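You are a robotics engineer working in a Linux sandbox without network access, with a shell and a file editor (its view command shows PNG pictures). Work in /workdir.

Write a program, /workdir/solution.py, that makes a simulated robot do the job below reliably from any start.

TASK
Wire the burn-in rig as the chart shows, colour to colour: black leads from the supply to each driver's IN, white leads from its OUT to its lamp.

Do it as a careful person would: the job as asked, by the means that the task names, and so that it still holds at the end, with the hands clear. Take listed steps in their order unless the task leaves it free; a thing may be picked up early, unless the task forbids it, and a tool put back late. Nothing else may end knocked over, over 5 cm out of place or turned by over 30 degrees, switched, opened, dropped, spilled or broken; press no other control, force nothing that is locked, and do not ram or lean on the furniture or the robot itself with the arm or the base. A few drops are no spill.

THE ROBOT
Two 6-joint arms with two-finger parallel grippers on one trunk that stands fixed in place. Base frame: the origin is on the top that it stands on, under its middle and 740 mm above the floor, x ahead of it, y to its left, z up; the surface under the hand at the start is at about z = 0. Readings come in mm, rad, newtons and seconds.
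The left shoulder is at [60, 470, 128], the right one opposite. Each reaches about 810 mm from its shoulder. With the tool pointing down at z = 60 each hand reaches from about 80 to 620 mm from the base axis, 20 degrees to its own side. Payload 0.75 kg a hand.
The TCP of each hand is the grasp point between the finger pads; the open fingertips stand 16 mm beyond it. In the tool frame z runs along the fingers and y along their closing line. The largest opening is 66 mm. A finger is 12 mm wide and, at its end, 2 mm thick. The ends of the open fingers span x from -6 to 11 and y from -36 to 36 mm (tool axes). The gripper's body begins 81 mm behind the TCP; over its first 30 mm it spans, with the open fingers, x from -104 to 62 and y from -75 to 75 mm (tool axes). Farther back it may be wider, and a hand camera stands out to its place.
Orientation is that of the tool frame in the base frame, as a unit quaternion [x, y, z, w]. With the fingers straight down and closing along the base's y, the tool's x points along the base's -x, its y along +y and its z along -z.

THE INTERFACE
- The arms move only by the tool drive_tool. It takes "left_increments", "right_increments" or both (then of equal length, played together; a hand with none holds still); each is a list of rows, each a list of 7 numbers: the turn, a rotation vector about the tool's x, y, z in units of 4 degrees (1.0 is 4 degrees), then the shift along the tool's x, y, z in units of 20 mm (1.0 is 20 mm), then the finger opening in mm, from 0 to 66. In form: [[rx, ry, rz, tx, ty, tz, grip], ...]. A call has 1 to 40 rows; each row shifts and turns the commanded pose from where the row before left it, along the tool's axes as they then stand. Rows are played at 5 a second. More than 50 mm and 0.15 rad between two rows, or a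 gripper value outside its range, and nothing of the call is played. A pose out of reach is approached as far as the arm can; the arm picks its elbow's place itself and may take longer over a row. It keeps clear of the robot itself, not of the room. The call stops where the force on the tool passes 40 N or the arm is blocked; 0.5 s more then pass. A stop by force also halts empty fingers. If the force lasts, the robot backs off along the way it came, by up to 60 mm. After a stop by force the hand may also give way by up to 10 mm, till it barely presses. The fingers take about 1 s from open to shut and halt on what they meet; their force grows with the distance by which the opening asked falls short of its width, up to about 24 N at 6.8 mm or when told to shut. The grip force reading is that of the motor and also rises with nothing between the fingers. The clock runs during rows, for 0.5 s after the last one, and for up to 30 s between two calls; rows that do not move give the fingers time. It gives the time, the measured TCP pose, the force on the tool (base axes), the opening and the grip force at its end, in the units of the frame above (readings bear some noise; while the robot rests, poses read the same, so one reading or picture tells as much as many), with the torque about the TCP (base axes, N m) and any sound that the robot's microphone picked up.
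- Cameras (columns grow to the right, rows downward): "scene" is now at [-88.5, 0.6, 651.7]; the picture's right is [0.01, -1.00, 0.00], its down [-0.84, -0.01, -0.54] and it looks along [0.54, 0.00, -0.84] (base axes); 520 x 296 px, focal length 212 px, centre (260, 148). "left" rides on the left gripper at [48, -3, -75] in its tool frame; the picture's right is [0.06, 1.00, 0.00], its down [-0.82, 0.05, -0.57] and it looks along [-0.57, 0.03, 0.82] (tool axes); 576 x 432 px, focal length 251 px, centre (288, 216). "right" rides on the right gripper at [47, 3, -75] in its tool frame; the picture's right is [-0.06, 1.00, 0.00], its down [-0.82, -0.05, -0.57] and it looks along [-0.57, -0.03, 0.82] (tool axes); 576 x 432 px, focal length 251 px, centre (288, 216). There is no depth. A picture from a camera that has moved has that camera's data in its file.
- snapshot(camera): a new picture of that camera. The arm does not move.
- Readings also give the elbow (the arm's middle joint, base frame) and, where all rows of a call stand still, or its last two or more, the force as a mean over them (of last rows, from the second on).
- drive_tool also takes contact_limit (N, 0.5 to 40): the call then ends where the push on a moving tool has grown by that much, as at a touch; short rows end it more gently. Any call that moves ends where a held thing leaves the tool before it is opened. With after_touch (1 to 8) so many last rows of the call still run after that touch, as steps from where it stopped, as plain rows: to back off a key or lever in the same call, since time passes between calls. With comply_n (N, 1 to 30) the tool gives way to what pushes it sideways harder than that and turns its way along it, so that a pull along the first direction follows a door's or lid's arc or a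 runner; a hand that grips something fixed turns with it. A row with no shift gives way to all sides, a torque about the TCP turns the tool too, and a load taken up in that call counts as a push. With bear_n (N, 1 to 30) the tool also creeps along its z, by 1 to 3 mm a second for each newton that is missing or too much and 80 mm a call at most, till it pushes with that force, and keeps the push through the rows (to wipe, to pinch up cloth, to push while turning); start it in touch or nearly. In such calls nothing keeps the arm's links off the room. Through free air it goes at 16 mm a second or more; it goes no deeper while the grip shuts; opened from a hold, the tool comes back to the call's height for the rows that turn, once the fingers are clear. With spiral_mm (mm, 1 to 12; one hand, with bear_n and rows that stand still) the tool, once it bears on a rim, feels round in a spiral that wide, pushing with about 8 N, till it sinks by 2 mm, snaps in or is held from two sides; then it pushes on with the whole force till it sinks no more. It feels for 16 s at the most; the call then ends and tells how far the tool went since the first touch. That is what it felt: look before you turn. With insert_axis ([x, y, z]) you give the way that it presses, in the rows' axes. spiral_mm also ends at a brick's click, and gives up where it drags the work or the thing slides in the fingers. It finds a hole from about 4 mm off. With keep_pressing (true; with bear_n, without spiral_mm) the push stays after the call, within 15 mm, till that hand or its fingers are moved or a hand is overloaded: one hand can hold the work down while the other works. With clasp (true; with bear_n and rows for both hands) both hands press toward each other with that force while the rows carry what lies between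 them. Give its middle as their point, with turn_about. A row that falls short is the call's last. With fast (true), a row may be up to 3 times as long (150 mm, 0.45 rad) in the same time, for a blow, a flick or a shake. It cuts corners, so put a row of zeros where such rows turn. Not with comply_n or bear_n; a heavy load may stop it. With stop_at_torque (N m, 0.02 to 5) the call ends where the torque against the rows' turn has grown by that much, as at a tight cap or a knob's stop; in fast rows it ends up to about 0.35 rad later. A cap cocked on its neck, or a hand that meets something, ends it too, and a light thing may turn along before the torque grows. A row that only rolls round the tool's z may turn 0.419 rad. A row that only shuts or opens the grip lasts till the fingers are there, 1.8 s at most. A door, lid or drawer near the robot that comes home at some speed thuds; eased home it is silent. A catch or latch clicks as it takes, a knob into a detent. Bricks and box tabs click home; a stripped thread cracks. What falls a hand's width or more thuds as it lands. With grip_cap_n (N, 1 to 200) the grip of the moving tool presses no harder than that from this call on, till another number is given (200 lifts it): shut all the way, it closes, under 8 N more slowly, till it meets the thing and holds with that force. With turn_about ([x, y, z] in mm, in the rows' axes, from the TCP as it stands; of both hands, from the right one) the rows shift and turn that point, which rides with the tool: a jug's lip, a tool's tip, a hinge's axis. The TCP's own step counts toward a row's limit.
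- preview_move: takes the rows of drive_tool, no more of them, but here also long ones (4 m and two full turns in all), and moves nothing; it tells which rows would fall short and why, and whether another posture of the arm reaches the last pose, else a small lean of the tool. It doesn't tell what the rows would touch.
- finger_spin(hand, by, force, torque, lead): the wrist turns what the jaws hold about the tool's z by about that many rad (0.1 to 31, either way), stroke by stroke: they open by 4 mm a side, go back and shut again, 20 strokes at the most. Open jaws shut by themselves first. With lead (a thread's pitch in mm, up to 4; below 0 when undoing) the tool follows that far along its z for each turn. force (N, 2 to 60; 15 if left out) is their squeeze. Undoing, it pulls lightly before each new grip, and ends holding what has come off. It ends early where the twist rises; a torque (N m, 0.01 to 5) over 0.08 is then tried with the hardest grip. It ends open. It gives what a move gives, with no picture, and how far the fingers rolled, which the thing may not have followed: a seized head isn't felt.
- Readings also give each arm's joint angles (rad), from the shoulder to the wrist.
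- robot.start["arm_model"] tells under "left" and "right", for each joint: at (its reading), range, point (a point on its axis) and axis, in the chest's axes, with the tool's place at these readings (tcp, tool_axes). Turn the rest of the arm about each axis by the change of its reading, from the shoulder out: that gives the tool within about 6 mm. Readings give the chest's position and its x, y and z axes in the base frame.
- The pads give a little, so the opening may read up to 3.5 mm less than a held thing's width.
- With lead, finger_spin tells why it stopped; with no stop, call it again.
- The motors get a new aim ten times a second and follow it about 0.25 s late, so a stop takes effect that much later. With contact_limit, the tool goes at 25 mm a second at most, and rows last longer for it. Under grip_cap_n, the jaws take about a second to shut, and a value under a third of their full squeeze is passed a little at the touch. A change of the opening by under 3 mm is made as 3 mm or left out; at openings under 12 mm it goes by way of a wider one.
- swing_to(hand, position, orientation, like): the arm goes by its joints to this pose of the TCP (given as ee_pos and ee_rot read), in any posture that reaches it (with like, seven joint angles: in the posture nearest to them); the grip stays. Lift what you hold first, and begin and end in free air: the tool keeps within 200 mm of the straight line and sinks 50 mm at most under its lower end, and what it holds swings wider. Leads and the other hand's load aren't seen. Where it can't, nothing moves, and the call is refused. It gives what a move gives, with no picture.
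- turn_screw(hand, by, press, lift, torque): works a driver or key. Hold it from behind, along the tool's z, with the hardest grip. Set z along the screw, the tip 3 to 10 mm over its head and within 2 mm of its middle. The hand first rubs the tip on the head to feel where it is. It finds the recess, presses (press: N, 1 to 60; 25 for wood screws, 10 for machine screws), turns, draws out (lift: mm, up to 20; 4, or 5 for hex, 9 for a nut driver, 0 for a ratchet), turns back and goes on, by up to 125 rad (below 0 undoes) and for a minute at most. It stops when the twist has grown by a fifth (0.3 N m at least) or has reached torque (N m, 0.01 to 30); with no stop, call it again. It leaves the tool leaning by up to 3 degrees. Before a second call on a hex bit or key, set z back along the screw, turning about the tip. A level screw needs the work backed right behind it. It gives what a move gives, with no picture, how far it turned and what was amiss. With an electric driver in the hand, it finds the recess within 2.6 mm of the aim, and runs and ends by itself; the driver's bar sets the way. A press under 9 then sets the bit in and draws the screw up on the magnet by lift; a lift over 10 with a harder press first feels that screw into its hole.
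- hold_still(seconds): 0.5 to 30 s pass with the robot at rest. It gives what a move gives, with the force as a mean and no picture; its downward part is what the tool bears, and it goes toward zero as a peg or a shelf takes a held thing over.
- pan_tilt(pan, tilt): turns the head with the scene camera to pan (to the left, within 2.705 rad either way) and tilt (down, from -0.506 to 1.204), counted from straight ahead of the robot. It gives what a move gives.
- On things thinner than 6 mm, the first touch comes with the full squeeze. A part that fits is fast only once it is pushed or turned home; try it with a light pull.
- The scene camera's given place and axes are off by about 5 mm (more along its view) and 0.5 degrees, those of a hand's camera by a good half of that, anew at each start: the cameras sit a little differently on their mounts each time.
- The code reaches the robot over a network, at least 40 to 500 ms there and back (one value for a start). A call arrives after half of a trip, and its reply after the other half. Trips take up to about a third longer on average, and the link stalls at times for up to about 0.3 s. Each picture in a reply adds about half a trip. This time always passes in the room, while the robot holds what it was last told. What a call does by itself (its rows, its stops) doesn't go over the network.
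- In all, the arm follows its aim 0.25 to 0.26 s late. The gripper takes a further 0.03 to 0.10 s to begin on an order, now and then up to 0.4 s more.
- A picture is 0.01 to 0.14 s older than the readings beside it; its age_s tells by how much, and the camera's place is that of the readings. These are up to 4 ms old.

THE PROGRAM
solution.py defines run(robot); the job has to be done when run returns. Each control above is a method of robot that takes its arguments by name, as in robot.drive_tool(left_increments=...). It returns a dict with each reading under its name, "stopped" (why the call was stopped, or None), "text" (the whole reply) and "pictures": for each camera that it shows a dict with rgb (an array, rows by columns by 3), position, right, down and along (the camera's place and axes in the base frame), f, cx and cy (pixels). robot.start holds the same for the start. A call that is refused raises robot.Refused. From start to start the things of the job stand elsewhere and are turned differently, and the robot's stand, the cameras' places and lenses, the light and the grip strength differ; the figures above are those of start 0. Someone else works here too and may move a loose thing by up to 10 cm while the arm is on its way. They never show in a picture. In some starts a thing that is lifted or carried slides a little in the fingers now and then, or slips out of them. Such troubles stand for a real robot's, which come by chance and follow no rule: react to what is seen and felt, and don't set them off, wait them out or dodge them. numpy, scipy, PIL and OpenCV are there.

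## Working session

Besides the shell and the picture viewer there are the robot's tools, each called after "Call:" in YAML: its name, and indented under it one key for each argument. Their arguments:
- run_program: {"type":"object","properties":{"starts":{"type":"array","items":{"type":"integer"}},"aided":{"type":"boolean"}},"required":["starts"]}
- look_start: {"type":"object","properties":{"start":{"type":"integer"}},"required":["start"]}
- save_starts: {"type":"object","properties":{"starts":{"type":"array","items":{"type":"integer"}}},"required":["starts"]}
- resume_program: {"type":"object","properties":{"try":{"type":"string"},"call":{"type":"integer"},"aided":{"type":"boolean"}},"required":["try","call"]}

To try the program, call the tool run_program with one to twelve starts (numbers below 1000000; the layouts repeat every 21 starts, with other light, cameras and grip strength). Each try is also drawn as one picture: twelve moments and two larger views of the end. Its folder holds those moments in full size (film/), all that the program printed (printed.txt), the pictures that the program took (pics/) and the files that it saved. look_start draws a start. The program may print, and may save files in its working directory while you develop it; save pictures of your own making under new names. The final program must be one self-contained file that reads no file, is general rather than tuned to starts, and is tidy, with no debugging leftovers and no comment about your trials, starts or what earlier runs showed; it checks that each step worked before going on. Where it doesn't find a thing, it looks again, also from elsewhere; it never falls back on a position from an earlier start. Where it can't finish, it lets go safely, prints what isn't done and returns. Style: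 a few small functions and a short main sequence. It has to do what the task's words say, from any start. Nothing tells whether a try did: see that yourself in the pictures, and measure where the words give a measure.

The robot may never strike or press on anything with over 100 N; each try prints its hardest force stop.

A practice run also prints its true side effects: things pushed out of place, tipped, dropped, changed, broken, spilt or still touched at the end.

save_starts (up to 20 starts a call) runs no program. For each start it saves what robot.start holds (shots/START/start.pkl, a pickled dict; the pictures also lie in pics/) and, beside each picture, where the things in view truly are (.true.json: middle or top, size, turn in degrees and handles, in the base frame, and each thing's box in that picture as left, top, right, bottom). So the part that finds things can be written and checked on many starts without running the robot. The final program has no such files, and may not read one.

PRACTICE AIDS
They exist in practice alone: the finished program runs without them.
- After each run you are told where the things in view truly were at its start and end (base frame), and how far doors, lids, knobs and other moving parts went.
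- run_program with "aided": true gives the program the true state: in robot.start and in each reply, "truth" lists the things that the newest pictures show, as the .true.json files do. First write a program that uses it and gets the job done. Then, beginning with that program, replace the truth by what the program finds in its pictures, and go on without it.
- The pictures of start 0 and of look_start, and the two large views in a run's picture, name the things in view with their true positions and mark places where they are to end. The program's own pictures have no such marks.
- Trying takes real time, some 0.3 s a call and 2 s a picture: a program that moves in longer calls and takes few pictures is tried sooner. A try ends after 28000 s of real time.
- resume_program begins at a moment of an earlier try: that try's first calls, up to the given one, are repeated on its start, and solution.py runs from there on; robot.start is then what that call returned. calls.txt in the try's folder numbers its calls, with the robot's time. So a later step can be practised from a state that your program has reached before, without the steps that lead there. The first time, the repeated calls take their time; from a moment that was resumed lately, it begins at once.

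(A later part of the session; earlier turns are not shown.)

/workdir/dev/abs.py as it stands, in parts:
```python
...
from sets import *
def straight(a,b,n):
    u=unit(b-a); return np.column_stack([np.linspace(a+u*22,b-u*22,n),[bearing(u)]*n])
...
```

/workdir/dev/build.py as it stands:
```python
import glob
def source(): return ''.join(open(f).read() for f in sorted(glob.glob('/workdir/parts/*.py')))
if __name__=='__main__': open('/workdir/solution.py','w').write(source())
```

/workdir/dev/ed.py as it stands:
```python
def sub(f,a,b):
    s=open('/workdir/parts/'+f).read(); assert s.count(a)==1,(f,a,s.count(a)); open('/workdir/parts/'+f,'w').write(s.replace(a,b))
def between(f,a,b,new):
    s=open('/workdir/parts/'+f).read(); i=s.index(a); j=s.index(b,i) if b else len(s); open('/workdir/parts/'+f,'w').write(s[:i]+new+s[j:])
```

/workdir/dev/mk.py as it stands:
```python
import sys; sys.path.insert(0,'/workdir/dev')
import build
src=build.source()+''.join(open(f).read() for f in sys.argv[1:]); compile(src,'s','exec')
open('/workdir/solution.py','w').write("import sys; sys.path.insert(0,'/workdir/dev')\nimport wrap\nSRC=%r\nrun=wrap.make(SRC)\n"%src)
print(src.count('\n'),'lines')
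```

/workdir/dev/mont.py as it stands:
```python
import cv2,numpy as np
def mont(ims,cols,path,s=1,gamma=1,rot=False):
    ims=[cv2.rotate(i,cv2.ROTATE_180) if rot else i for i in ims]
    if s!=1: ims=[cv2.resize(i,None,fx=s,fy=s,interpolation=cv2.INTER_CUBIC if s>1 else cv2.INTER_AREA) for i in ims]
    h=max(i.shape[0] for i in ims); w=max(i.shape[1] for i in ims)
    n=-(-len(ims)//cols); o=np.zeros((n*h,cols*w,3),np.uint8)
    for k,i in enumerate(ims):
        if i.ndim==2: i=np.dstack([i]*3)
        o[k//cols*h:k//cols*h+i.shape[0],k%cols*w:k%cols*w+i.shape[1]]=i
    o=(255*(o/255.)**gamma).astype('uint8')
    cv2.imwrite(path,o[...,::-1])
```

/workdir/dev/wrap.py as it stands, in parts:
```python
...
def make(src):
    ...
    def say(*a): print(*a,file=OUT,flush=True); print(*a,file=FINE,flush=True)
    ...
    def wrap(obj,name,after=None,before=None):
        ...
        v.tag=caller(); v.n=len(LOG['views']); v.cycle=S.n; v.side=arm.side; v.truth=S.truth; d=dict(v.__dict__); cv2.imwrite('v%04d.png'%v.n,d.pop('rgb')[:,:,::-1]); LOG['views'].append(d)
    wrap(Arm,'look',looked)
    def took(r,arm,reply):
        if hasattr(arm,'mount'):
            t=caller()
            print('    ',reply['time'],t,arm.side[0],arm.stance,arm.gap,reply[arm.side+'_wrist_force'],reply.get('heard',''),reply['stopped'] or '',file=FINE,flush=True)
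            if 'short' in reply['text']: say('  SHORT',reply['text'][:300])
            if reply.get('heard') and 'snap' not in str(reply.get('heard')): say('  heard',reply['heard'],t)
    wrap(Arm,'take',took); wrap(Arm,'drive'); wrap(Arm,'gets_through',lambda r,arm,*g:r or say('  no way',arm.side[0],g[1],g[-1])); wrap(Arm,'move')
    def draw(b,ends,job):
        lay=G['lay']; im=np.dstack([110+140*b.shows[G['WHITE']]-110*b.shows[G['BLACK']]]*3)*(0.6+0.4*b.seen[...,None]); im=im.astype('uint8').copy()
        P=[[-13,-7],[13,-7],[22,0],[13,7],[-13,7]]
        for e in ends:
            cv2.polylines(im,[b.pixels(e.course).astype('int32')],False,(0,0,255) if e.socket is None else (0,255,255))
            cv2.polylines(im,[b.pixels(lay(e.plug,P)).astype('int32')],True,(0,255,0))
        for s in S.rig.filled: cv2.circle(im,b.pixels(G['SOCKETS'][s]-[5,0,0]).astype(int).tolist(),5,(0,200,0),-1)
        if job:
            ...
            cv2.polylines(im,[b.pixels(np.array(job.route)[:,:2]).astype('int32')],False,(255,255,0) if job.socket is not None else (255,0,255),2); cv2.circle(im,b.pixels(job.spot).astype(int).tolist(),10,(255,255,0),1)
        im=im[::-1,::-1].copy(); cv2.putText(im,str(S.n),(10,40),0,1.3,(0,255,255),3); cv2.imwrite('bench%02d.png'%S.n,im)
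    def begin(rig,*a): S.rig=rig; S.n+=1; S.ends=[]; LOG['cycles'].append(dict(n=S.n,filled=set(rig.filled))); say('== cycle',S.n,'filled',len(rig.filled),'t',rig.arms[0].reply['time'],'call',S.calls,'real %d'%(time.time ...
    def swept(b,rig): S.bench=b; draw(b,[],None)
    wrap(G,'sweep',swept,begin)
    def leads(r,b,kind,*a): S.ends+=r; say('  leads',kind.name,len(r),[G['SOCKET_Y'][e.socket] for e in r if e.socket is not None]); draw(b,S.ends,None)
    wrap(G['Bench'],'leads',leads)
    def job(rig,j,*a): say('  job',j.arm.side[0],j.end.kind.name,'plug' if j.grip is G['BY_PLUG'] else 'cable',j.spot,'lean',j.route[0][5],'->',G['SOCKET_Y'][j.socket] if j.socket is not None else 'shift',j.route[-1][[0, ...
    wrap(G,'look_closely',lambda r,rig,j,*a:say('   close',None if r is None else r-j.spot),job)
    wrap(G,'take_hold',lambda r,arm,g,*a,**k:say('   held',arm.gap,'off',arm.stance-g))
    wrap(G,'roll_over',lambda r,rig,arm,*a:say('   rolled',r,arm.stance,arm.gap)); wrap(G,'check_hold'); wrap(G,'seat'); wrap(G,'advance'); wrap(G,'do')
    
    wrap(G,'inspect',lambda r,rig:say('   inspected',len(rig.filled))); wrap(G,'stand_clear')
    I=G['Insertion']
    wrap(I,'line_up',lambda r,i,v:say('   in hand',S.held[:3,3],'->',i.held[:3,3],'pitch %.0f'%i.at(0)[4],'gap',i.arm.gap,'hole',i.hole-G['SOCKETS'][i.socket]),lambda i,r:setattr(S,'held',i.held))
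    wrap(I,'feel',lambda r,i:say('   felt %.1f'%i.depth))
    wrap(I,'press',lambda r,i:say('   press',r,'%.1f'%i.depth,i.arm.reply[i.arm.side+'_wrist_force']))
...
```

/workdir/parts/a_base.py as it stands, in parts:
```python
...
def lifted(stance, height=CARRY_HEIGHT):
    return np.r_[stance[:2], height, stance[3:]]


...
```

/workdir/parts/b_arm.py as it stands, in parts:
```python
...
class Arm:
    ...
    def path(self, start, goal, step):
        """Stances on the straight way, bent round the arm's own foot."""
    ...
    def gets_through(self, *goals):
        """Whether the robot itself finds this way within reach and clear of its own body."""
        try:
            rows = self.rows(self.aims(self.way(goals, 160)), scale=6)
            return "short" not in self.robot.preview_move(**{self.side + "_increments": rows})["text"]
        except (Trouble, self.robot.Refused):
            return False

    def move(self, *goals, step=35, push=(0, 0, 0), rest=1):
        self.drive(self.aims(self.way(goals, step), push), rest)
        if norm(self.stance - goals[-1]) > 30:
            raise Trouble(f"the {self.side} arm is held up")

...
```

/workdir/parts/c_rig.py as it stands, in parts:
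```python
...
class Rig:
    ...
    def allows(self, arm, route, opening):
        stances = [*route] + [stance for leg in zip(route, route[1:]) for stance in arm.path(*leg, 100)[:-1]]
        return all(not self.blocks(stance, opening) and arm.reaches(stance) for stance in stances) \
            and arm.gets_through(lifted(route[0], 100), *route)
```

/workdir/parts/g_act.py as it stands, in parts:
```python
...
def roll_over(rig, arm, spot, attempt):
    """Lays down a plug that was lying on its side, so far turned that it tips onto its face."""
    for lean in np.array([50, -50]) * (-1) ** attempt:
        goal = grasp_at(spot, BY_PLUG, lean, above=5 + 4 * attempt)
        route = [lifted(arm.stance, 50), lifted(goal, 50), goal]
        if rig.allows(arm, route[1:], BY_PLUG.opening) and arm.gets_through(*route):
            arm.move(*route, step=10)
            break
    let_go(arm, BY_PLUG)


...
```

```bash
cd /workdir && python3 - <<'EOF'
import sys; sys.path.insert(0,'dev')
from ed import *
sub('g_act.py','''        route = [lifted(arm.stance, 50), lifted(goal, 50), goal]
        if rig.allows(arm, route[1:], BY_PLUG.opening) and arm.gets_through(*route):
            arm.move(*route, step=10)''','''        if rig.allows(arm, [lifted(goal, 50), goal], BY_PLUG.opening):
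            arm.move(lifted(arm.stance, 50), lifted(goal, 50), goal, step=10)''')
s=open('dev/wrap.py').read()
s=s.replace("say('   close',None if r is None else r-j.spot)","say('   close',r[0]-j.spot,'crowding %.2f'%r[1])").replace("arm.side[0],g[1],g[-1])","arm.side[0],g[1],g[-1])")
open('dev/wrap.py','w').write(s)
s=open('dev/abs.py').read()
s=s.replace("def straight(","Arm.gets_through=lambda *a:True\ndef straight(",1)
open('dev/abs.py','w').write(s)
EOF
cat dev/s.py; for i in 0 1 2 3 4 5 6 7 8 9; do (python3 dev/abs.py $i &) ; done; sleep 100; nproc
```

```text
"""One line per run: the course of the cycles, and whatever was amiss."""
import sys,re,glob
for pat in sys.argv[1:]:
  for f in sorted(glob.glob(f'/workdir/runs/{pat}*/detail.txt'),key=lambda f:int(re.search(r'start(\d+)',f).group(1))):
    line='';notes=[];n=0;filled=0
    for l in open(f):
        w=l.split()
        if l.startswith('=='): n=w[2]; filled=w[4]; line+=' '
        elif l.startswith('  job'): line+=('s' if w[3]=='cable' else 'p') if 'shift' in l else w[2][0].upper()
        elif 'close None' in l: line+='?'
        elif 'TROUBLE' in l: line+='!'; notes.append(f"{n}:"+l.split(' : ',1)[1].strip()[:75])
        elif 'press False' in l: line+='x'
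        elif 'heard' in l: notes.append(f"{n}:"+l.strip()[:40])
        elif 'inspected' in l: notes.append(f"{n}:"+l.strip())
        elif 'in hand' in l:
            p=int(re.search(r'pitch (-?\d+)',l).group(1))
            if abs(p)>4: line+=f'({p})'
        elif l.startswith('end'): notes.append(l.strip())
    print(f.split('/')[-2],f'c{n} f{filled}',line,'\n     ','; '.join(notes))
8 19  BpB BB BsB BB WW WW WW p WW
6 23  p BB p' p p' BB BB BB WW p WW p WW WpW
9 21  p BB p p BB p' BB BB WW WW WW p WW
5 20  p BB BsB BsB BB WW WW WW p WW
2
```

```bash
cd /workdir && python3 - <<'EOF'
s=open('dev/s.py').read()
s=s.replace("        elif 'close None' in l: line+='?'\n","        elif 'close None' in l: line+='?'\n        elif 'crowding' in l: pend=True\n        elif l.startswith('   held'): pend=False\n")
s=s.replace("        w=l.split()\n","        w=l.split()\n        if pend and (l.startswith('==') or l.startswith('  job') or 'in advance' in l): line+='?'; pend=False\n        if 'TROUBLE' in l: pend=False\n").replace("n=0;filled=0","n=0;filled=0;pend=False")
open('dev/s.py','w').write(s)
EOF
sleep 60; ps aux | grep abs.py | head; python3 dev/mk.py
```

```text
agent     5684  0.0  0.0   4320  2652 ?        S    22:10   0:00 grep abs.py
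1093 lines
```

Call:
run_program:
  starts: [4,3,10,16,19,6,7,8]
  aided: true

```text
start 4: the program ran to its end; ended at 2926 s after 1634 calls; force stops 0; side effects: none; picture: runs/025_start4/film.png
truly, at the start (base frame, mm): black lead middle [291.0, 121.0, 3.0]; round plug middle [255.0, 273.0, 6.0], turned 13.0 degrees; round plug middle [325.0, -31.0, 6.0], turned -167.0 degrees; black lead middle [227.0, -232.0, 3.0]; round plug middle [224.0, -76.0, 6.0], turned 0.0 degrees; round plug middle [226.0, -388.0, 6.0], turned -180.0 degrees; black lead middle [310.0, 281.0, 3.0]; round plug middle [308.0, 125.0, 6.0], turned 179.0 degrees; black lead middle [321.0, -276.0, 3.0]; round plug middle [340.0, -121.0, 6.0], turned -8.0 degrees; round plug middle [299.0, -431.0, 6.0], turned 172.0 degrees; white lead middle [185.0, 305.0, 3.0]; flat plug middle [208.0, 490.0, 6.0], turned -8.0 degrees; flat plug middle [159.0, 121.0, 6.0], turned 172.0 degrees; white lead middle [271.0, -338.0, 3.0]; flat plug middle [255.0, -153.0, 6.0], turned 4.0 degrees
truly, at the end (base frame, mm): black lead middle [287.0, 114.0, 25.0]; round plug middle [357.0, 207.0, 36.0], turned -90.0 degrees; round plug middle [357.0, 21.0, 36.0], turned -90.0 degrees; black lead middle [290.0, -114.0, 20.0]; round plug middle [357.0, -21.0, 36.0], turned -90.0 degrees; round plug middle [357.0, -207.0, 36.0], turned -90.0 degrees; black lead middle [274.0, 97.0, 18.0]; round plug middle [357.0, 117.0, 35.0], turned -90.0 degrees; round plug middle [357.0, 63.0, 36.0], turned -90.0 degrees; black lead middle [288.0, -120.0, 18.0]; round plug middle [357.0, -63.0, 36.0], turned -90.0 degrees; round plug middle [357.0, -117.0, 36.0], turned -90.0 degrees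; white lead middle [264.0, 325.0, 17.0]; flat plug middle [357.0, 403.0, 35.0], turned -90.0 degrees; flat plug middle [357.0, 249.0, 35.0], turned -90.0 degrees; white lead middle [302.0, -237.0, 19.0]
Looking again: the plug does not go into the yellow lamp's socket for the white lead
All eight leads are plugged in.

start 3: the program ran to its end; ended at 2698 s after 1806 calls; force stops 0; side effects: none; picture: runs/025_start3/film.png
truly, at the start (base frame, mm): black lead middle [331.0, 177.0, 3.0]; round plug middle [282.0, 326.0, 6.0], turned 18.0 degrees; round plug middle [378.0, 28.0, 6.0], turned -162.0 degrees; black lead middle [371.0, -197.0, 3.0]; round plug middle [360.0, -41.0, 6.0], turned 4.0 degrees; round plug middle [379.0, -353.0, 6.0], turned -176.0 degrees; black lead middle [366.0, 314.0, 4.0]; round plug middle [390.0, 467.0, 6.0], turned -3.0 degrees; round plug middle [317.0, 167.0, 6.0], turned 162.0 degrees; black lead middle [314.0, -150.0, 3.0]; round plug middle [318.0, 6.0, 6.0], turned -2.0 degrees; round plug middle [308.0, -306.0, 6.0], turned 178.0 degrees; white lead middle [176.0, 256.0, 3.0]; flat plug middle [193.0, 441.0, 6.0], turned -6.0 degrees; flat plug middle [155.0, 71.0, 6.0], turned 174.0 degrees; white lead middle [196.0, -128.0, 3.0]
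truly, at the end (base frame, mm): black lead middle [340.0, 168.0, 20.0]; round plug middle [407.0, 257.0, 36.0], turned -90.0 degrees; round plug middle [407.0, 71.0, 36.0], turned -91.0 degrees; black lead middle [337.0, -64.0, 26.0]; round plug middle [407.0, 29.0, 36.0], turned -90.0 degrees; round plug middle [407.0, -157.0, 36.0], turned -90.0 degrees; black lead middle [354.0, 186.0, 27.0]; round plug middle [407.0, 113.0, 36.0], turned 41.0 degrees; black lead middle [324.0, -47.0, 19.0]; round plug middle [407.0, -13.0, 36.0], turned -90.0 degrees; round plug middle [407.0, -67.0, 36.0], turned -90.0 degrees; white lead middle [314.0, 289.0, 18.0]; flat plug middle [407.0, 369.0, 36.0], turned -90.0 degrees; flat plug middle [407.0, 209.0, 35.0], turned -90.0 degrees; white lead middle [330.0, -231.0, 27.0]; flat plug middle [407.0, -109.0, 36.0], turned -90.0 degrees
All eight leads are plugged in.

start 10: the program ran to its end; ended at 2081 s after 1299 calls; force stops 0; side effects: none; picture: runs/025_start10/film.png
truly, at the start (base frame, mm): black lead middle [280.0, 234.0, 3.0]; round plug middle [268.0, 390.0, 6.0], turned 4.0 degrees; round plug middle [289.0, 78.0, 6.0], turned -176.0 degrees; black lead middle [248.0, -141.0, 4.0]; round plug middle [284.0, 10.0, 6.0], turned -6.0 degrees; round plug middle [213.0, -291.0, 6.0], turned 180.0 degrees; black lead middle [353.0, 246.0, 3.0]; round plug middle [336.0, 402.0, 6.0], turned 6.0 degrees; round plug middle [366.0, 91.0, 6.0], turned -174.0 degrees; black lead middle [306.0, -162.0, 3.0]; round plug middle [322.0, -7.0, 6.0], turned -7.0 degrees; round plug middle [287.0, -317.0, 6.0], turned 173.0 degrees; white lead middle [325.0, 369.0, 3.0]; flat plug middle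 [268.0, 546.0, 6.0], turned 17.0 degrees; flat plug middle [379.0, 191.0, 6.0], turned -163.0 degrees; white lead middle [129.0, -65.0, 3.0]
truly, at the end (base frame, mm): black lead middle [326.0, 153.0, 18.0]; round plug middle [407.0, 113.0, 36.0], turned -90.0 degrees; black lead middle [323.0, -45.0, 23.0]; round plug middle [407.0, -13.0, 36.0], turned -90.0 degrees; round plug middle [407.0, -67.0, 36.0], turned -90.0 degrees; black lead middle [339.0, 165.0, 20.0]; round plug middle [407.0, 257.0, 36.0], turned -90.0 degrees; round plug middle [407.0, 71.0, 36.0], turned -91.0 degrees; black lead middle [338.0, -64.0, 24.0]; round plug middle [407.0, 29.0, 36.0], turned -90.0 degrees; round plug middle [407.0, -157.0, 36.0], turned -90.0 degrees; white lead middle [352.0, 258.0, 19.0]; flat plug middle [407.0, 209.0, 36.0], turned -91.0 degrees; white lead middle [308.0, -236.0, 18.0]; flat plug middle [407.0, -269.0, 36.0], turned -90.0 degrees; white lead middle [314.0, 376.0, 17.0]
Looking again: the left hand holds 16.0 mm and not 14
All eight leads are plugged in.

start 16: the program ran to its end; ended at 3649 s after 2265 calls; force stops 0; side effects: none; picture: runs/025_start16/film.png
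truly, at the start (base frame, mm): black lead middle [336.0, 196.0, 4.0]; round plug middle [284.0, 343.0, 6.0], turned 11.0 degrees; round plug middle [400.0, 54.0, 6.0], turned -157.0 degrees; black lead middle [371.0, -181.0, 3.0]; round plug middle [386.0, -25.0, 6.0], turned -5.0 degrees; round plug middle [366.0, -336.0, 8.0], turned -172.0 degrees; black lead middle [360.0, 169.0, 3.0]; round plug middle [367.0, 319.0, 6.0], turned 15.0 degrees; round plug middle [341.0, 18.0, 6.0], turned -172.0 degrees; black lead middle [338.0, -294.0, 3.0]; round plug middle [365.0, -141.0, 6.0], turned -13.0 degrees; round plug middle [336.0, -450.0, 7.0], turned -174.0 degrees; white lead middle [146.0, 198.0, 3.0]; flat plug middle [188.0, 375.0, 6.0], turned -2.0 degrees; flat plug middle [106.0, 21.0, 6.0], turned -175.0 degrees; white lead middle [258.0, -217.0, 3.0]
truly, at the end (base frame, mm): black lead middle [323.0, 46.0, 21.0]; round plug middle [407.0, 67.0, 36.0], turned -90.0 degrees; round plug middle [407.0, 13.0, 36.0], turned -90.0 degrees; black lead middle [338.0, -164.0, 22.0]; round plug middle [407.0, -71.0, 36.0], turned -90.0 degrees; black lead middle [345.0, 73.0, 20.0]; round plug middle [407.0, 157.0, 36.0], turned -89.0 degrees; round plug middle [407.0, -29.0, 36.0], turned -91.0 degrees; black lead middle [339.0, -176.0, 27.0]; round plug middle [407.0, -114.0, 36.0], turned -88.0 degrees; white lead middle [314.0, 231.0, 15.0]; flat plug middle [407.0, 269.0, 36.0], turned -88.0 degrees; flat plug middle [387.0, 124.0, 11.0], turned -112.0 degrees; white lead middle [308.0, -334.0, 18.0]; flat plug middle [406.0, -299.0, 36.0], turned -90.0 degrees; flat plug middle [407.0, -369.0, 36.0], turned -90.0 degrees
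Looking again: the right hand holds 0.0 mm and not 14
Looking again: the right hand holds 0.0 mm and not 14
Looking again: the right hand holds 0.0 mm and not 14
Looking again: the plug does not go into the yellow driver's socket for the white lead
Looking again: a flat plug lay on its side
Looking again: a flat plug lay on its side
Looking again: a flat plug lay on its side
Looking again: a flat plug lay on its side
Looking again: a flat plug lay on its side
Looking again: a flat plug lay on its side
Looking again: a flat plug lay on its side
Looking again: no lead can be taken hold of
Looking again: no lead can be taken hold of
Looking again: no lead can be taken hold of
Looking again: no lead can be taken hold of
Looking again: no lead can be taken hold of
Looking again: no lead can be taken hold of
Looking again: no lead can be taken hold of
Not done: no plug is in the green driver's socket for the white lead, the red driver's socket for the white lead

start 19: the program ran to its end; ended at 3158 s after 2146 calls; force stops 0; side effects: none; picture: runs/025_start19/film.png
truly, at the start (base frame, mm): black lead middle [378.0, 224.0, 4.0]; round plug middle [383.0, 380.0, 8.0], turned -2.0 degrees; round plug middle [371.0, 68.0, 6.0], turned 179.0 degrees; black lead middle [281.0, -78.0, 3.0]; round plug middle [284.0, 78.0, 6.0], turned -2.0 degrees; round plug middle [275.0, -234.0, 6.0], turned 178.0 degrees; black lead middle [345.0, 302.0, 3.0]; round plug middle [363.0, 457.0, 6.0], turned -10.0 degrees; round plug middle [327.0, 147.0, 6.0], turned 174.0 degrees; black lead middle [314.0, -184.0, 3.0]; round plug middle [297.0, -29.0, 6.0], turned 6.0 degrees; round plug middle [327.0, -340.0, 6.0], turned -174.0 degrees; white lead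 middle [172.0, 308.0, 3.0]; flat plug middle [203.0, 492.0, 6.0], turned -10.0 degrees; flat plug middle [138.0, 125.0, 6.0], turned 170.0 degrees; white lead middle [221.0, -253.0, 3.0]
truly, at the end (base frame, mm): black lead middle [337.0, 166.0, 27.0]; round plug middle [407.0, 257.0, 36.0], turned 90.0 degrees; round plug middle [407.0, 71.0, 36.0], turned 89.0 degrees; black lead middle [347.0, -54.0, 19.0]; round plug middle [407.0, 29.0, 36.0], turned -87.0 degrees; round plug middle [407.0, -157.0, 36.0], turned 97.0 degrees; black lead middle [331.0, 134.0, 18.0]; round plug middle [407.0, 167.0, 36.0], turned -90.0 degrees; round plug middle [407.0, 113.0, 36.0], turned -91.0 degrees; black lead middle [352.0, -84.0, 26.0]; round plug middle [407.0, -14.0, 36.0], turned -87.0 degrees; round plug middle [407.0, -67.0, 36.0], turned -89.0 degrees; white lead middle [314.0, 379.0, 17.0]; flat plug middle [407.0, 299.0, 35.0], turned -90.0 degrees; flat plug middle [407.0, 453.0, 36.0], turned -90.0 degrees; white lead middle [308.0, -235.0, 18.0]
All eight leads are plugged in.

start 6: the program ran to its end; ended at 2998 s after 1543 calls; force stops 0; side effects: none; picture: runs/025_start6/film.png
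truly, at the start (base frame, mm): black lead middle [404.0, 152.0, 3.0]; round plug middle [396.0, 308.0, 6.0], turned 2.0 degrees; round plug middle [410.0, -4.0, 6.0], turned -178.0 degrees; black lead middle [255.0, -226.0, 3.0]; round plug middle [275.0, -73.0, 6.0], turned 4.0 degrees; round plug middle [215.0, -376.0, 6.0], turned 172.0 degrees; black lead middle [316.0, 167.0, 3.0]; round plug middle [330.0, 323.0, 6.0], turned -6.0 degrees; round plug middle [299.0, 12.0, 6.0], turned 174.0 degrees; black lead middle [367.0, -287.0, 3.0]; round plug middle [327.0, -136.0, 6.0], turned 14.0 degrees; round plug middle [405.0, -439.0, 6.0], turned -166.0 degrees; white lead middle [100.0, 115.0, 3.0]; flat plug middle [43.0, 292.0, 6.0], turned 17.0 degrees; flat plug middle [153.0, -64.0, 6.0], turned -163.0 degrees; white lead middle [189.0, -335.0, 3.0]
truly, at the end (base frame, mm): black lead middle [327.0, 33.0, 29.0]; round plug middle [407.0, 13.0, 36.0], turned -90.0 degrees; black lead middle [350.0, -184.0, 28.0]; black lead middle [339.0, 64.0, 21.0]; round plug middle [407.0, 157.0, 36.0], turned -90.0 degrees; round plug middle [407.0, -29.0, 36.0], turned -91.0 degrees; black lead middle [341.0, -165.0, 17.0]; round plug middle [407.0, -71.0, 36.0], turned -90.0 degrees; white lead middle [313.0, 276.0, 18.0]; white lead middle [330.0, -333.0, 24.0]; flat plug middle [407.0, -453.0, 36.0], turned -90.0 degrees; white lead middle [315.0, 191.0, 17.0]; white lead middle [328.0, -303.0, 17.0]; flat plug middle [407.0, -299.0, 35.0], turned -91.0 degrees; flat plug middle [407.0, -369.0, 35.0], turned -90.0 degrees
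All eight leads are plugged in.

start 7: the program ran to its end; ended at 2758 s after 1604 calls; force stops 0; side effects: none; picture: runs/025_start7/film.png
truly, at the start (base frame, mm): black lead middle [387.0, 241.0, 3.0]; round plug middle [395.0, 397.0, 6.0], turned -3.0 degrees; round plug middle [377.0, 85.0, 6.0], turned 177.0 degrees; black lead middle [284.0, -258.0, 4.0]; round plug middle [293.0, -102.0, 6.0], turned -1.0 degrees; round plug middle [278.0, -414.0, 6.0], turned -176.0 degrees; black lead middle [346.0, 59.0, 3.0]; round plug middle [309.0, 211.0, 6.0], turned 13.0 degrees; round plug middle [380.0, -94.0, 6.0], turned -167.0 degrees; black lead middle [267.0, -189.0, 3.0]; round plug middle [274.0, -34.0, 6.0], turned 5.0 degrees; round plug middle [254.0, -343.0, 6.0], turned -176.0 degrees; white lead middle [133.0, 64.0, 3.0]; flat plug middle [83.0, 243.0, 6.0], turned 18.0 degrees; flat plug middle [160.0, -119.0, 6.0], turned -175.0 degrees; white lead middle [133.0, -149.0, 3.0]
truly, at the end (base frame, mm): black lead middle [323.0, 47.0, 23.0]; round plug middle [407.0, 13.0, 36.0], turned -90.0 degrees; black lead middle [336.0, -165.0, 18.0]; round plug middle [407.0, -113.0, 36.0], turned -90.0 degrees; round plug middle [407.0, -168.0, 36.0], turned -88.0 degrees; black lead middle [338.0, 64.0, 25.0]; round plug middle [407.0, 157.0, 36.0], turned -90.0 degrees; round plug middle [407.0, -29.0, 36.0], turned -90.0 degrees; black lead middle [350.0, -173.0, 23.0]; round plug middle [407.0, -71.0, 36.0], turned -90.0 degrees; white lead middle [314.0, 189.0, 20.0]; white lead middle [332.0, -330.0, 21.0]; flat plug middle [407.0, -453.0, 36.0], turned -90.0 degrees; white lead middle [314.0, 276.0, 17.0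]; white lead middle [348.0, -278.0, 24.0]; flat plug middle [407.0, -299.0, 37.0], turned -90.0 degrees
All eight leads are plugged in.

start 8: the program ran to its end; ended at 2877 s after 1921 calls; force stops 0; side effects: none; picture: runs/025_start8/film.png
truly, at the start (base frame, mm): black lead middle [385.0, 254.0, 3.0]; round plug middle [387.0, 410.0, 6.0], turned -1.0 degrees; round plug middle [381.0, 98.0, 6.0], turned 179.0 degrees; black lead middle [185.0, -62.0, 3.0]; round plug middle [151.0, 91.0, 6.0], turned 12.0 degrees; round plug middle [216.0, -215.0, 6.0], turned -168.0 degrees; black lead middle [342.0, 321.0, 3.0]; round plug middle [357.0, 477.0, 6.0], turned -6.0 degrees; round plug middle [325.0, 166.0, 6.0], turned 174.0 degrees; black lead middle [326.0, -76.0, 3.0]; round plug middle [343.0, 80.0, 6.0], turned -6.0 degrees; round plug middle [305.0, -231.0, 6.0], turned 173.0 degrees; white lead middle [302.0, 270.0, 3.0]; flat plug middle [314.0, 455.0, 6.0], turned -4.0 degrees; flat plug middle [287.0, 84.0, 6.0], turned 176.0 degrees; white lead middle [248.0, -251.0, 3.0]
truly, at the end (base frame, mm): black lead middle [327.0, 155.0, 19.0]; round plug middle [407.0, 167.0, 36.0], turned -91.0 degrees; round plug middle [407.0, 113.0, 36.0], turned -90.0 degrees; black lead middle [322.0, -37.0, 26.0]; round plug middle [407.0, -13.0, 36.0], turned -90.0 degrees; round plug middle [407.0, -67.0, 36.0], turned -90.0 degrees; black lead middle [340.0, 169.0, 18.0]; round plug middle [406.0, 256.0, 36.0], turned -87.0 degrees; round plug middle [407.0, 71.0, 36.0], turned -92.0 degrees; black lead middle [335.0, -64.0, 26.0]; round plug middle [407.0, 29.0, 36.0], turned 174.0 degrees; round plug middle [407.0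, -157.0, 36.0], turned 157.0 degrees; white lead middle [333.0, 267.0, 17.0]; flat plug middle [407.0, 369.0, 35.0], turned -90.0 degrees; flat plug middle [407.0, 209.0, 35.0], turned -90.0 degrees; white lead middle [308.0, -234.0, 19.0]
Looking again: the left hand holds 0.0 mm and not 14
Looking again: the left hand holds 0.0 mm and not 14
Looking again: the left hand holds 0.0 mm and not 14
Looking again: the left arm did not get there: stopped in row 3 (left hand): the held thing left the tool; the commanded pose is now the measured one
Looking again: the left hand holds 0.0 mm and not 14
Looking again: the left hand holds 0.0 mm and not 14
Looking again: the left arm did not get there: stopped in row 3 (left hand): the held thing left the tool; the commanded pose is now the measured one
Looking again: the left hand holds 14.4 mm and not 14
All eight leads are plugged in.
```

```bash
cd /workdir && python3 dev/s.py 025
```

```text
025_start3 c30 f15  p p p B B B B p p p p p p p B p B p p B B W W W W W W(7) p W W 
      14:inspected 4; 30:inspected 16; end real 1326 cpu 158
025_start4 c26 f15  p B B B B p p p B B B(10) p B W W p p W W p W(-6)x(-8)x! W W W p W 
      21:the plug does not go into the yellow lamp's socket for the white lead; 26:inspected 16; end real 1289 cpu 137
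025_start6 c24 f15  B B B B p p?p p p B B p B B W W W W p W s W p W W 
      24:inspected 16; end real 1263 cpu 125
025_start7 c26 f15  p B B p B p B B B p B p p p B W W W s W p W W p W W 
      26:inspected 16; end real 1240 cpu 134
025_start8 c32 f15  p B B B B p B B s p?p B?p B?p B p?s?s?W W p! p! p! p! p! p! p!! B?s?s B! B?s B W W W W W W! 
      16:the left hand holds 0.0 mm and not 14; 17:the left hand holds 0.0 mm and not 14; 18:the left hand holds 0.0 mm and not 14; 19:the left arm did not get there: stopped in row 3 (left hand): the held thin; 20:the left hand holds 0.0 mm and not 14; 21:the left hand holds 0.0 mm and not 14; 22:the left arm did not get there: stopped in row 3 (left hand): the held thin; 22:a pose is out of reach; 24:the left hand holds 14.4 mm and not 14; 32:a pose is out of reach; end real 1348 cpu 150
025_start10 c19 f15  B B B B p B p! p B B B W W W W W W(7) W W 
      7:the left hand holds 16.0 mm and not 14; 19:inspected 16; end real 1013 cpu 108
025_start16 c42 f14  p p p p B B p B B p B B p B p! p! p! B W Wxx! W W W p W W W W! W! W! W! p! p! p! p?s ! ! ! ! ! ! ! 
      15:the right hand holds 0.0 mm and not 14; 16:the right hand holds 0.0 mm and not 14; 17:the right hand holds 0.0 mm and not 14; 20:the plug does not go into the yellow driver's socket for the white lead; 28:a flat plug lay on its side; 29:a flat plug lay on its side; 30:a flat plug lay on its side; 31:a flat plug lay on its side; 32:a flat plug lay on its side; 33:a flat plug lay on its side; 34:a flat plug lay on its side; 34:inspected 15; 35:heard pop let_go; 35:heard thud park; 35:inspected 14; 36:no lead can be taken hold of; 37:no lead can be taken hold of; 38:no lead can be taken hold of; 39:no lead can be taken hold of; 40:no lead can be taken hold of; 41:no lead can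 be taken hold of; 42:no lead can be taken hold of; end real 1630 cpu 177
025_start19 c37 f15  p p p p p p p p p B B B B p p?p p p p p p! p p s B B(7) B B W W W(13)x(11) W W W p W s W! 
      7:inspected 0; 20:a pose is out of reach; 37:a pose is out of reach; end real 1500 cpu 187
```

```bash
cd /workdir && sed -n '/== cycle 14 /,/== cycle 38 /p' runs/025_start16/detail.txt | grep -v leads | cut -c1-170; cat dev/benches.py
```

```text
== cycle 14 filled 6 t 1267.8 call 774 real 557
  job r black plug [-137.8 -329.7  -69.6] lean 0.0 -> -117 [ -75 -117    0    0]
   close [-0.8 -0.1 -3. ] crowding 0.06
   held 13.0 off [ 1.2 -1.4  1.2  0.2 -0.1  0.3]
   in hand [-0.3 -0.  14.7] -> [-0.3  0.5 14.4] pitch 1 gap 13.0 hole [0.  0.1 0.2]
   felt 2.8
   press True 9.4 [-1.4, -0.5, -5.2]
== cycle 15 filled 7 t 1289.4 call 836 real 619
  job r black plug [-321.8 -112.8  167.2] lean 0.0 -> shift [-279.8  -93.   174.4    0. ]
   close [ 0.8 -1.4  1.5] crowding 0.32
   held 0.0 off [-1.1  2.6  9.2 -0.2 -0.  -1.2]
  TROUBLE in check_hold : the right hand holds 0.0 mm and not 14
== cycle 16 filled 7 t 1392.4 call 880 real 651
  job r black plug [-320.2 -104.4  161.1] lean 0.0 -> shift [-298.3  -64.7  168.8    0. ]
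   close [ 0.6 -1.5  2.2] crowding 0.34
   held 0.0 off [ 0.3  0.6  9.6 -0.3  0.4 -0.4]
  TROUBLE in check_hold : the right hand holds 0.0 mm and not 14
== cycle 17 filled 7 t 1466.3 call 923 real 681
  job r black plug [-319.4  -96.3  156. ] lean 0.0 -> shift [-297.4  -56.8  167.1    0. ]
   close [ 2.1 -1.4  0.8] crowding 0.32
   held 0.0 off [-0.8  3.6  9.5  0.1  0.7 -1.3]
  TROUBLE in check_hold : the right hand holds 0.0 mm and not 14
== cycle 18 filled 7 t 1538.4 call 966 real 712
  job r black plug [-314.9  -88.5  147.8] lean 0.0 -> -63 [-75 -63   0   0]
   close [ 0.6 -0.9  1.5] crowding 0.20
   held 12.8 off [-0.3  4.9  7.8 -0.2  0.6 -1.2]
   in hand [ 1.   0.  21.2] -> [ 1.7  0.4 20.9] pitch 1 gap 12.8 hole [ 0.  -0.2 -0.2]
   felt 3.5
   press True 10.3 [-6.5, -5.9, -2.1]
== cycle 19 filled 8 t 1609.2 call 1035 real 772
  job r white plug [-148.  -346.7  -98.3] lean 0.0 -> -403 [ -75 -403    0    0]
   close [-0.1 -0.6 -0.8] crowding 0.00
   held 12.8 off [-0.4  0.3  2.  -0.4 -0.1  0. ]
   in hand [-2.3  0.  13. ] -> [-0.9  0.5 11.8] pitch -1 gap 12.8 hole [ 0.  -0.1  0.1]
   felt 1.3
   press True 8.5 [4.2, -0.3, 1.4]
== cycle 20 filled 9 t 1717.5 call 1100 real 826
  job r white plug [-168.7  -94.2  132.2] lean 0.0 -> -159 [ -75 -159    0    0]
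   close [-0.1  1.5  2.2] crowding 0.08
   held 12.8 off [-0.3 -2.3 -1.1 -0.4  0.3  0.6]
   in hand [-3.4 -0.  12.4] -> [ 3.5  0.5 14.8] pitch -2 gap 13.0 hole [ 0.  -0.2  0.4]
   felt 2.1
   press False 2.0 [1.8, 2.3, -0.6]
   in hand [ 3.5  0.5 14.8] -> [ 5.8  0.3 11.3] pitch 2 gap 12.8 hole [ 0.  -0.1 -0.3]
   felt 2.5
   press False 6.8 [3.0, 4.1, 7.2]
  TROUBLE in seat : the plug does not go into the yellow driver's socket for the white lead
== cycle 21 filled 9 t 1823.0 call 1193 real 923
  job r white plug [-159.4  -99.9  127.5] lean 0.0 -> -159 [ -75 -159    0    0]
   close [-0.5 -0.   1.5] crowding 0.00
   held 12.8 off [-0.8  1.4 -0.6  0.  -0.1 -0.2]
   in hand [-0.4  0.  10.4] -> [0.5 0.4 8.9] pitch 1 gap 12.8 hole [ 0.  -0.2 -0.1]
   felt 2.0
   press True 8.8 [6.7, 4.4, 0.7]
== cycle 22 filled 10 t 1981.5 call 1254 real 981
  job r white plug [-197.2 -239.2  -93.2] lean 0.0 -> -319 [ -75 -319    0    0]
   close [ 0.4 -0.3 -0.8] crowding 0.00
   held 13.0 off [-0.2  0.7  1.2 -0.2 -0.   0.3]
   in hand [-2.7  0.  12.2] -> [-2.1  0.4 11. ] pitch -0 gap 12.8 hole [ 0.  -0.1 -0.5]
   felt 1.9
   press True 8.5 [1.4, 0.3, -1.9]
== cycle 23 filled 11 t 2085.1 call 1315 real 1027
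  job r white plug [-179.3  -23.9  101.1] lean 0.0 -> -249 [ -75 -249    0    0]
   close [-0.1  0.7  0.8] crowding 0.00
   held 12.8 off [ 0.4 -1.  -1.3 -0.2 -0.2 -0. ]
   in hand [-3.1  0.   9.7] -> [-1.4  0.6  9.1] pitch -1 gap 12.8 hole [ 0.  -0.3 -0.1]
   felt 0.9
   press True 8.0 [3.9, 1.3, -5.9]
== cycle 24 filled 12 t 2186.9 call 1381 real 1076
  job l white plug [-317.7   70.7  -86. ] lean -22.0 -> shift [-194.8   -7.1  -85.3  -11. ]
   close [ 3.4 -1.   0. ] crowding 0.00
   held 14.6 off [ 0.5 -1.9  2.9  0.1  0.2  0.1]
== cycle 25 filled 12 t 2347.5 call 1428 real 1105
  job l white plug [-246.6  358.2   87. ] lean 0.0 -> 319 [-75 319   0   0]
   close [1.1 1.3 0. ] crowding 0.00
   held 12.8 off [ 1.3 -1.2  0.7  0.1 -0.5 -0.2]
   in hand [-3.3  0.  11.6] -> [-0.3  0.   9.8] pitch -1 gap 12.8 hole [ 0.  -0.2  0.2]
   felt 2.2
   press True 9.3 [-2.4, 1.7, -3.1]
== cycle 26 filled 13 t 2461.3 call 1499 real 1163
  job l white plug [-201.4   40.3  -90.8] lean 0.0 -> 159 [-75 159   0   0]
   close [-0.  -1.  -0.8] crowding 0.00
   held 12.8 off [-0.3 -1.1  0.  -0.   0.1 -0. ]
   in hand [-0.9  0.  11. ] -> [ 0.4 -0.3  8.9] pitch 1 gap 13.0 hole [ 0.  -0.4  0. ]
   felt 1.8
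   press True 9.8 [4.8, -3.9, 0.9]
== cycle 27 filled 14 t 2568.8 call 1565 real 1213
  job l white plug [-237.7   29.8 -121. ] lean 0.0 -> 403 [-75 403   0   0]
   close [ 0.4 -0.8  0. ] crowding 0.00
   held 12.8 off [ 0.4 -0.3  0.2  0.1 -0.1  0.1]
   in hand [-2.  -0.  11.2] -> [-0.2 -0.3  9.1] pitch -2 gap 12.8 hole [ 0.   0.  -0.5]
   felt 2.6
   press True 10.0 [-4.3, 0.5, -4.3]
== cycle 28 filled 15 t 2676.1 call 1630 real 1265
  job l white plug [-250.2  359.  -178. ] lean 0.0 -> 249 [-75 249   0   0]
   close [0.7 1.2 3. ] crowding 0.02
   held 10.8 off [ 0.3  0.5 -0.2 -0.4 -0.3  0.5]
   rolled None [-247.1  337.7  107.3 -175.6   -0.4  -49.3] 23.8
  TROUBLE in do : a flat plug lay on its side
== cycle 29 filled 15 t 2751.4 call 1674 real 1293
  job l white plug [-250.5  365.  -184. ] lean 0.0 -> 249 [-75 249   0   0]
   close [1.3 1.3 2.2] crowding 0.02
   held 11.0 off [-0.1 -0.2  1.4  0.  -0.3  0.5]
   rolled None [-252.1  345.5  106.6 -181.8   -0.2  -49.1] 23.9
  TROUBLE in do : a flat plug lay on its side
== cycle 30 filled 15 t 2827.5 call 1718 real 1321
  job l white plug [-249.2  373.  -190. ] lean 0.0 -> 249 [-75 249   0   0]
   close [1.4 1.3 3. ] crowding 0.17
   held 11.0 off [ 0.6 -0.3  0.1 -0.1 -0.2  0.3]
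   rolled None [-252.   351.3  105.6 -187.3   -0.   -49.4] 23.9
  TROUBLE in do : a flat plug lay on its side
== cycle 31 filled 15 t 2903.8 call 1762 real 1349
  job l white plug [-248.8  379.1 -194. ] lean -6.0 -> 249 [-75 249   0   0]
   close [1.2 1.6 2.2] crowding 0.24
   held 11.0 off [ 0.4  0.3  0.3 -0.  -0.6  0.2]
   rolled None [-253.1  358.7  105.9 -192.    -0.4  -49.1] 23.8
  TROUBLE in do : a flat plug lay on its side
== cycle 32 filled 15 t 2979.1 call 1806 real 1376
  job l white plug [-245.5  385.5  -18. ] lean 0.0 -> shift [-327.4  304.9   18.6    0. ]
   close [3.3 0.5 0.8] crowding 0.43
   held 10.8 off [-0.5 -0.8  0.3  0.4  0.1 -0.1]
   rolled None [-255.1  365.2  106.5  -17.7   -0.    49.2] 23.8
  TROUBLE in do : a flat plug lay on its side
== cycle 33 filled 15 t 3047.4 call 1852 real 1403
  job l white plug [-242.2  389.   -21. ] lean 12.0 -> shift [-343.7  306.8   17.     6. ]
   close [2.5 0.2 0.8] crowding 0.35
   held 10.8 off [ 0.2 -1.4  1.9 -0.1  0.5 -0.7]
   rolled None [-252.7  365.6  107.3  -20.4   -0.1   48.7] 23.8
  TROUBLE in do : a flat plug lay on its side
== cycle 34 filled 15 t 3115.4 call 1897 real 1428
  job l white plug [-241.2  391.2  -20.9] lean 12.0 -> shift [-342.6  309.    16.7    6. ]
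   close [2.1 1.  0. ] crowding 0.35
   held 11.0 off [-1.2  0.1  0.5 -0.1  0.4 -0.3]
   rolled None [-255.3  373.5  106.5  -20.9    0.2   49.2] 23.9
  TROUBLE in do : a flat plug lay on its side
   inspected 15
== cycle 35 filled 15 t 3202.2 call 1974 real 1467
  job l white plug [-239.   395.2  -26. ] lean 12.0 -> shift [-340.5  313.    16.1    6. ]
   close [2.4 0.5 1.5] crowding 0.49
  job l white cable [-210.2  381.1  -26. ] lean 0.0 -> shift [-310.2  323.5   16.1    0. ]
   close [0.7 1.3 0. ] crowding 0.00
   held 4.9 off [ 1.1  0.6  0.8  0.1  0.3 -0.3]
  heard pop let_go
  heard thud park
   inspected 14
== cycle 36 filled 14 t 3317.2 call 2055 real 1514
  TROUBLE in advance : no lead can be taken hold of
== cycle 37 filled 14 t 3360.0 call 2085 real 1533
  TROUBLE in advance : no lead can be taken hold of
== cycle 38 filled 14 t 3404.6 call 2115 real 1550
import sys,glob; sys.path.insert(0,'/workdir/dev')
from mont import *
r=sys.argv[1]; part=sys.argv[2]
sl={'l':np.s_[:360,100:800],'r':np.s_[:360,560:1260],'m':np.s_[:360,330:1030],'a':np.s_[:430,100:1260]}[part]
ks=[k for a in sys.argv[3:] for k in (range(int(a.split('-')[0]),int(a.split('-')[-1])+1))]
ims=[]
for k in ks:
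    im=cv2.imread(f'runs/{r}/bench%02d.png'%k)[sl][:,:,::-1].copy(); cv2.putText(im,str(k),(10,im.shape[0]-10),0,1.3,(255,255,0),3); ims.append(im)
n=len(ims); w=ims[0].shape[1]; cols=(2 if n<=4 else 3 if n<=9 else 4) if w<800 else (2 if n<=8 else 3)
mont(ims,cols,'dev/m0.png',min(1,1500/cols/w))
```

```bash
cd /workdir && python3 dev/benches.py 025_start16 l 23-28 29 35 36; ls runs/025_start16/ | grep -v '^v0\|^bench' 
```

```text
calls.txt
detail.txt
film
film.png
fine.txt
log.pkl
pics
printed.txt
solution.py
```

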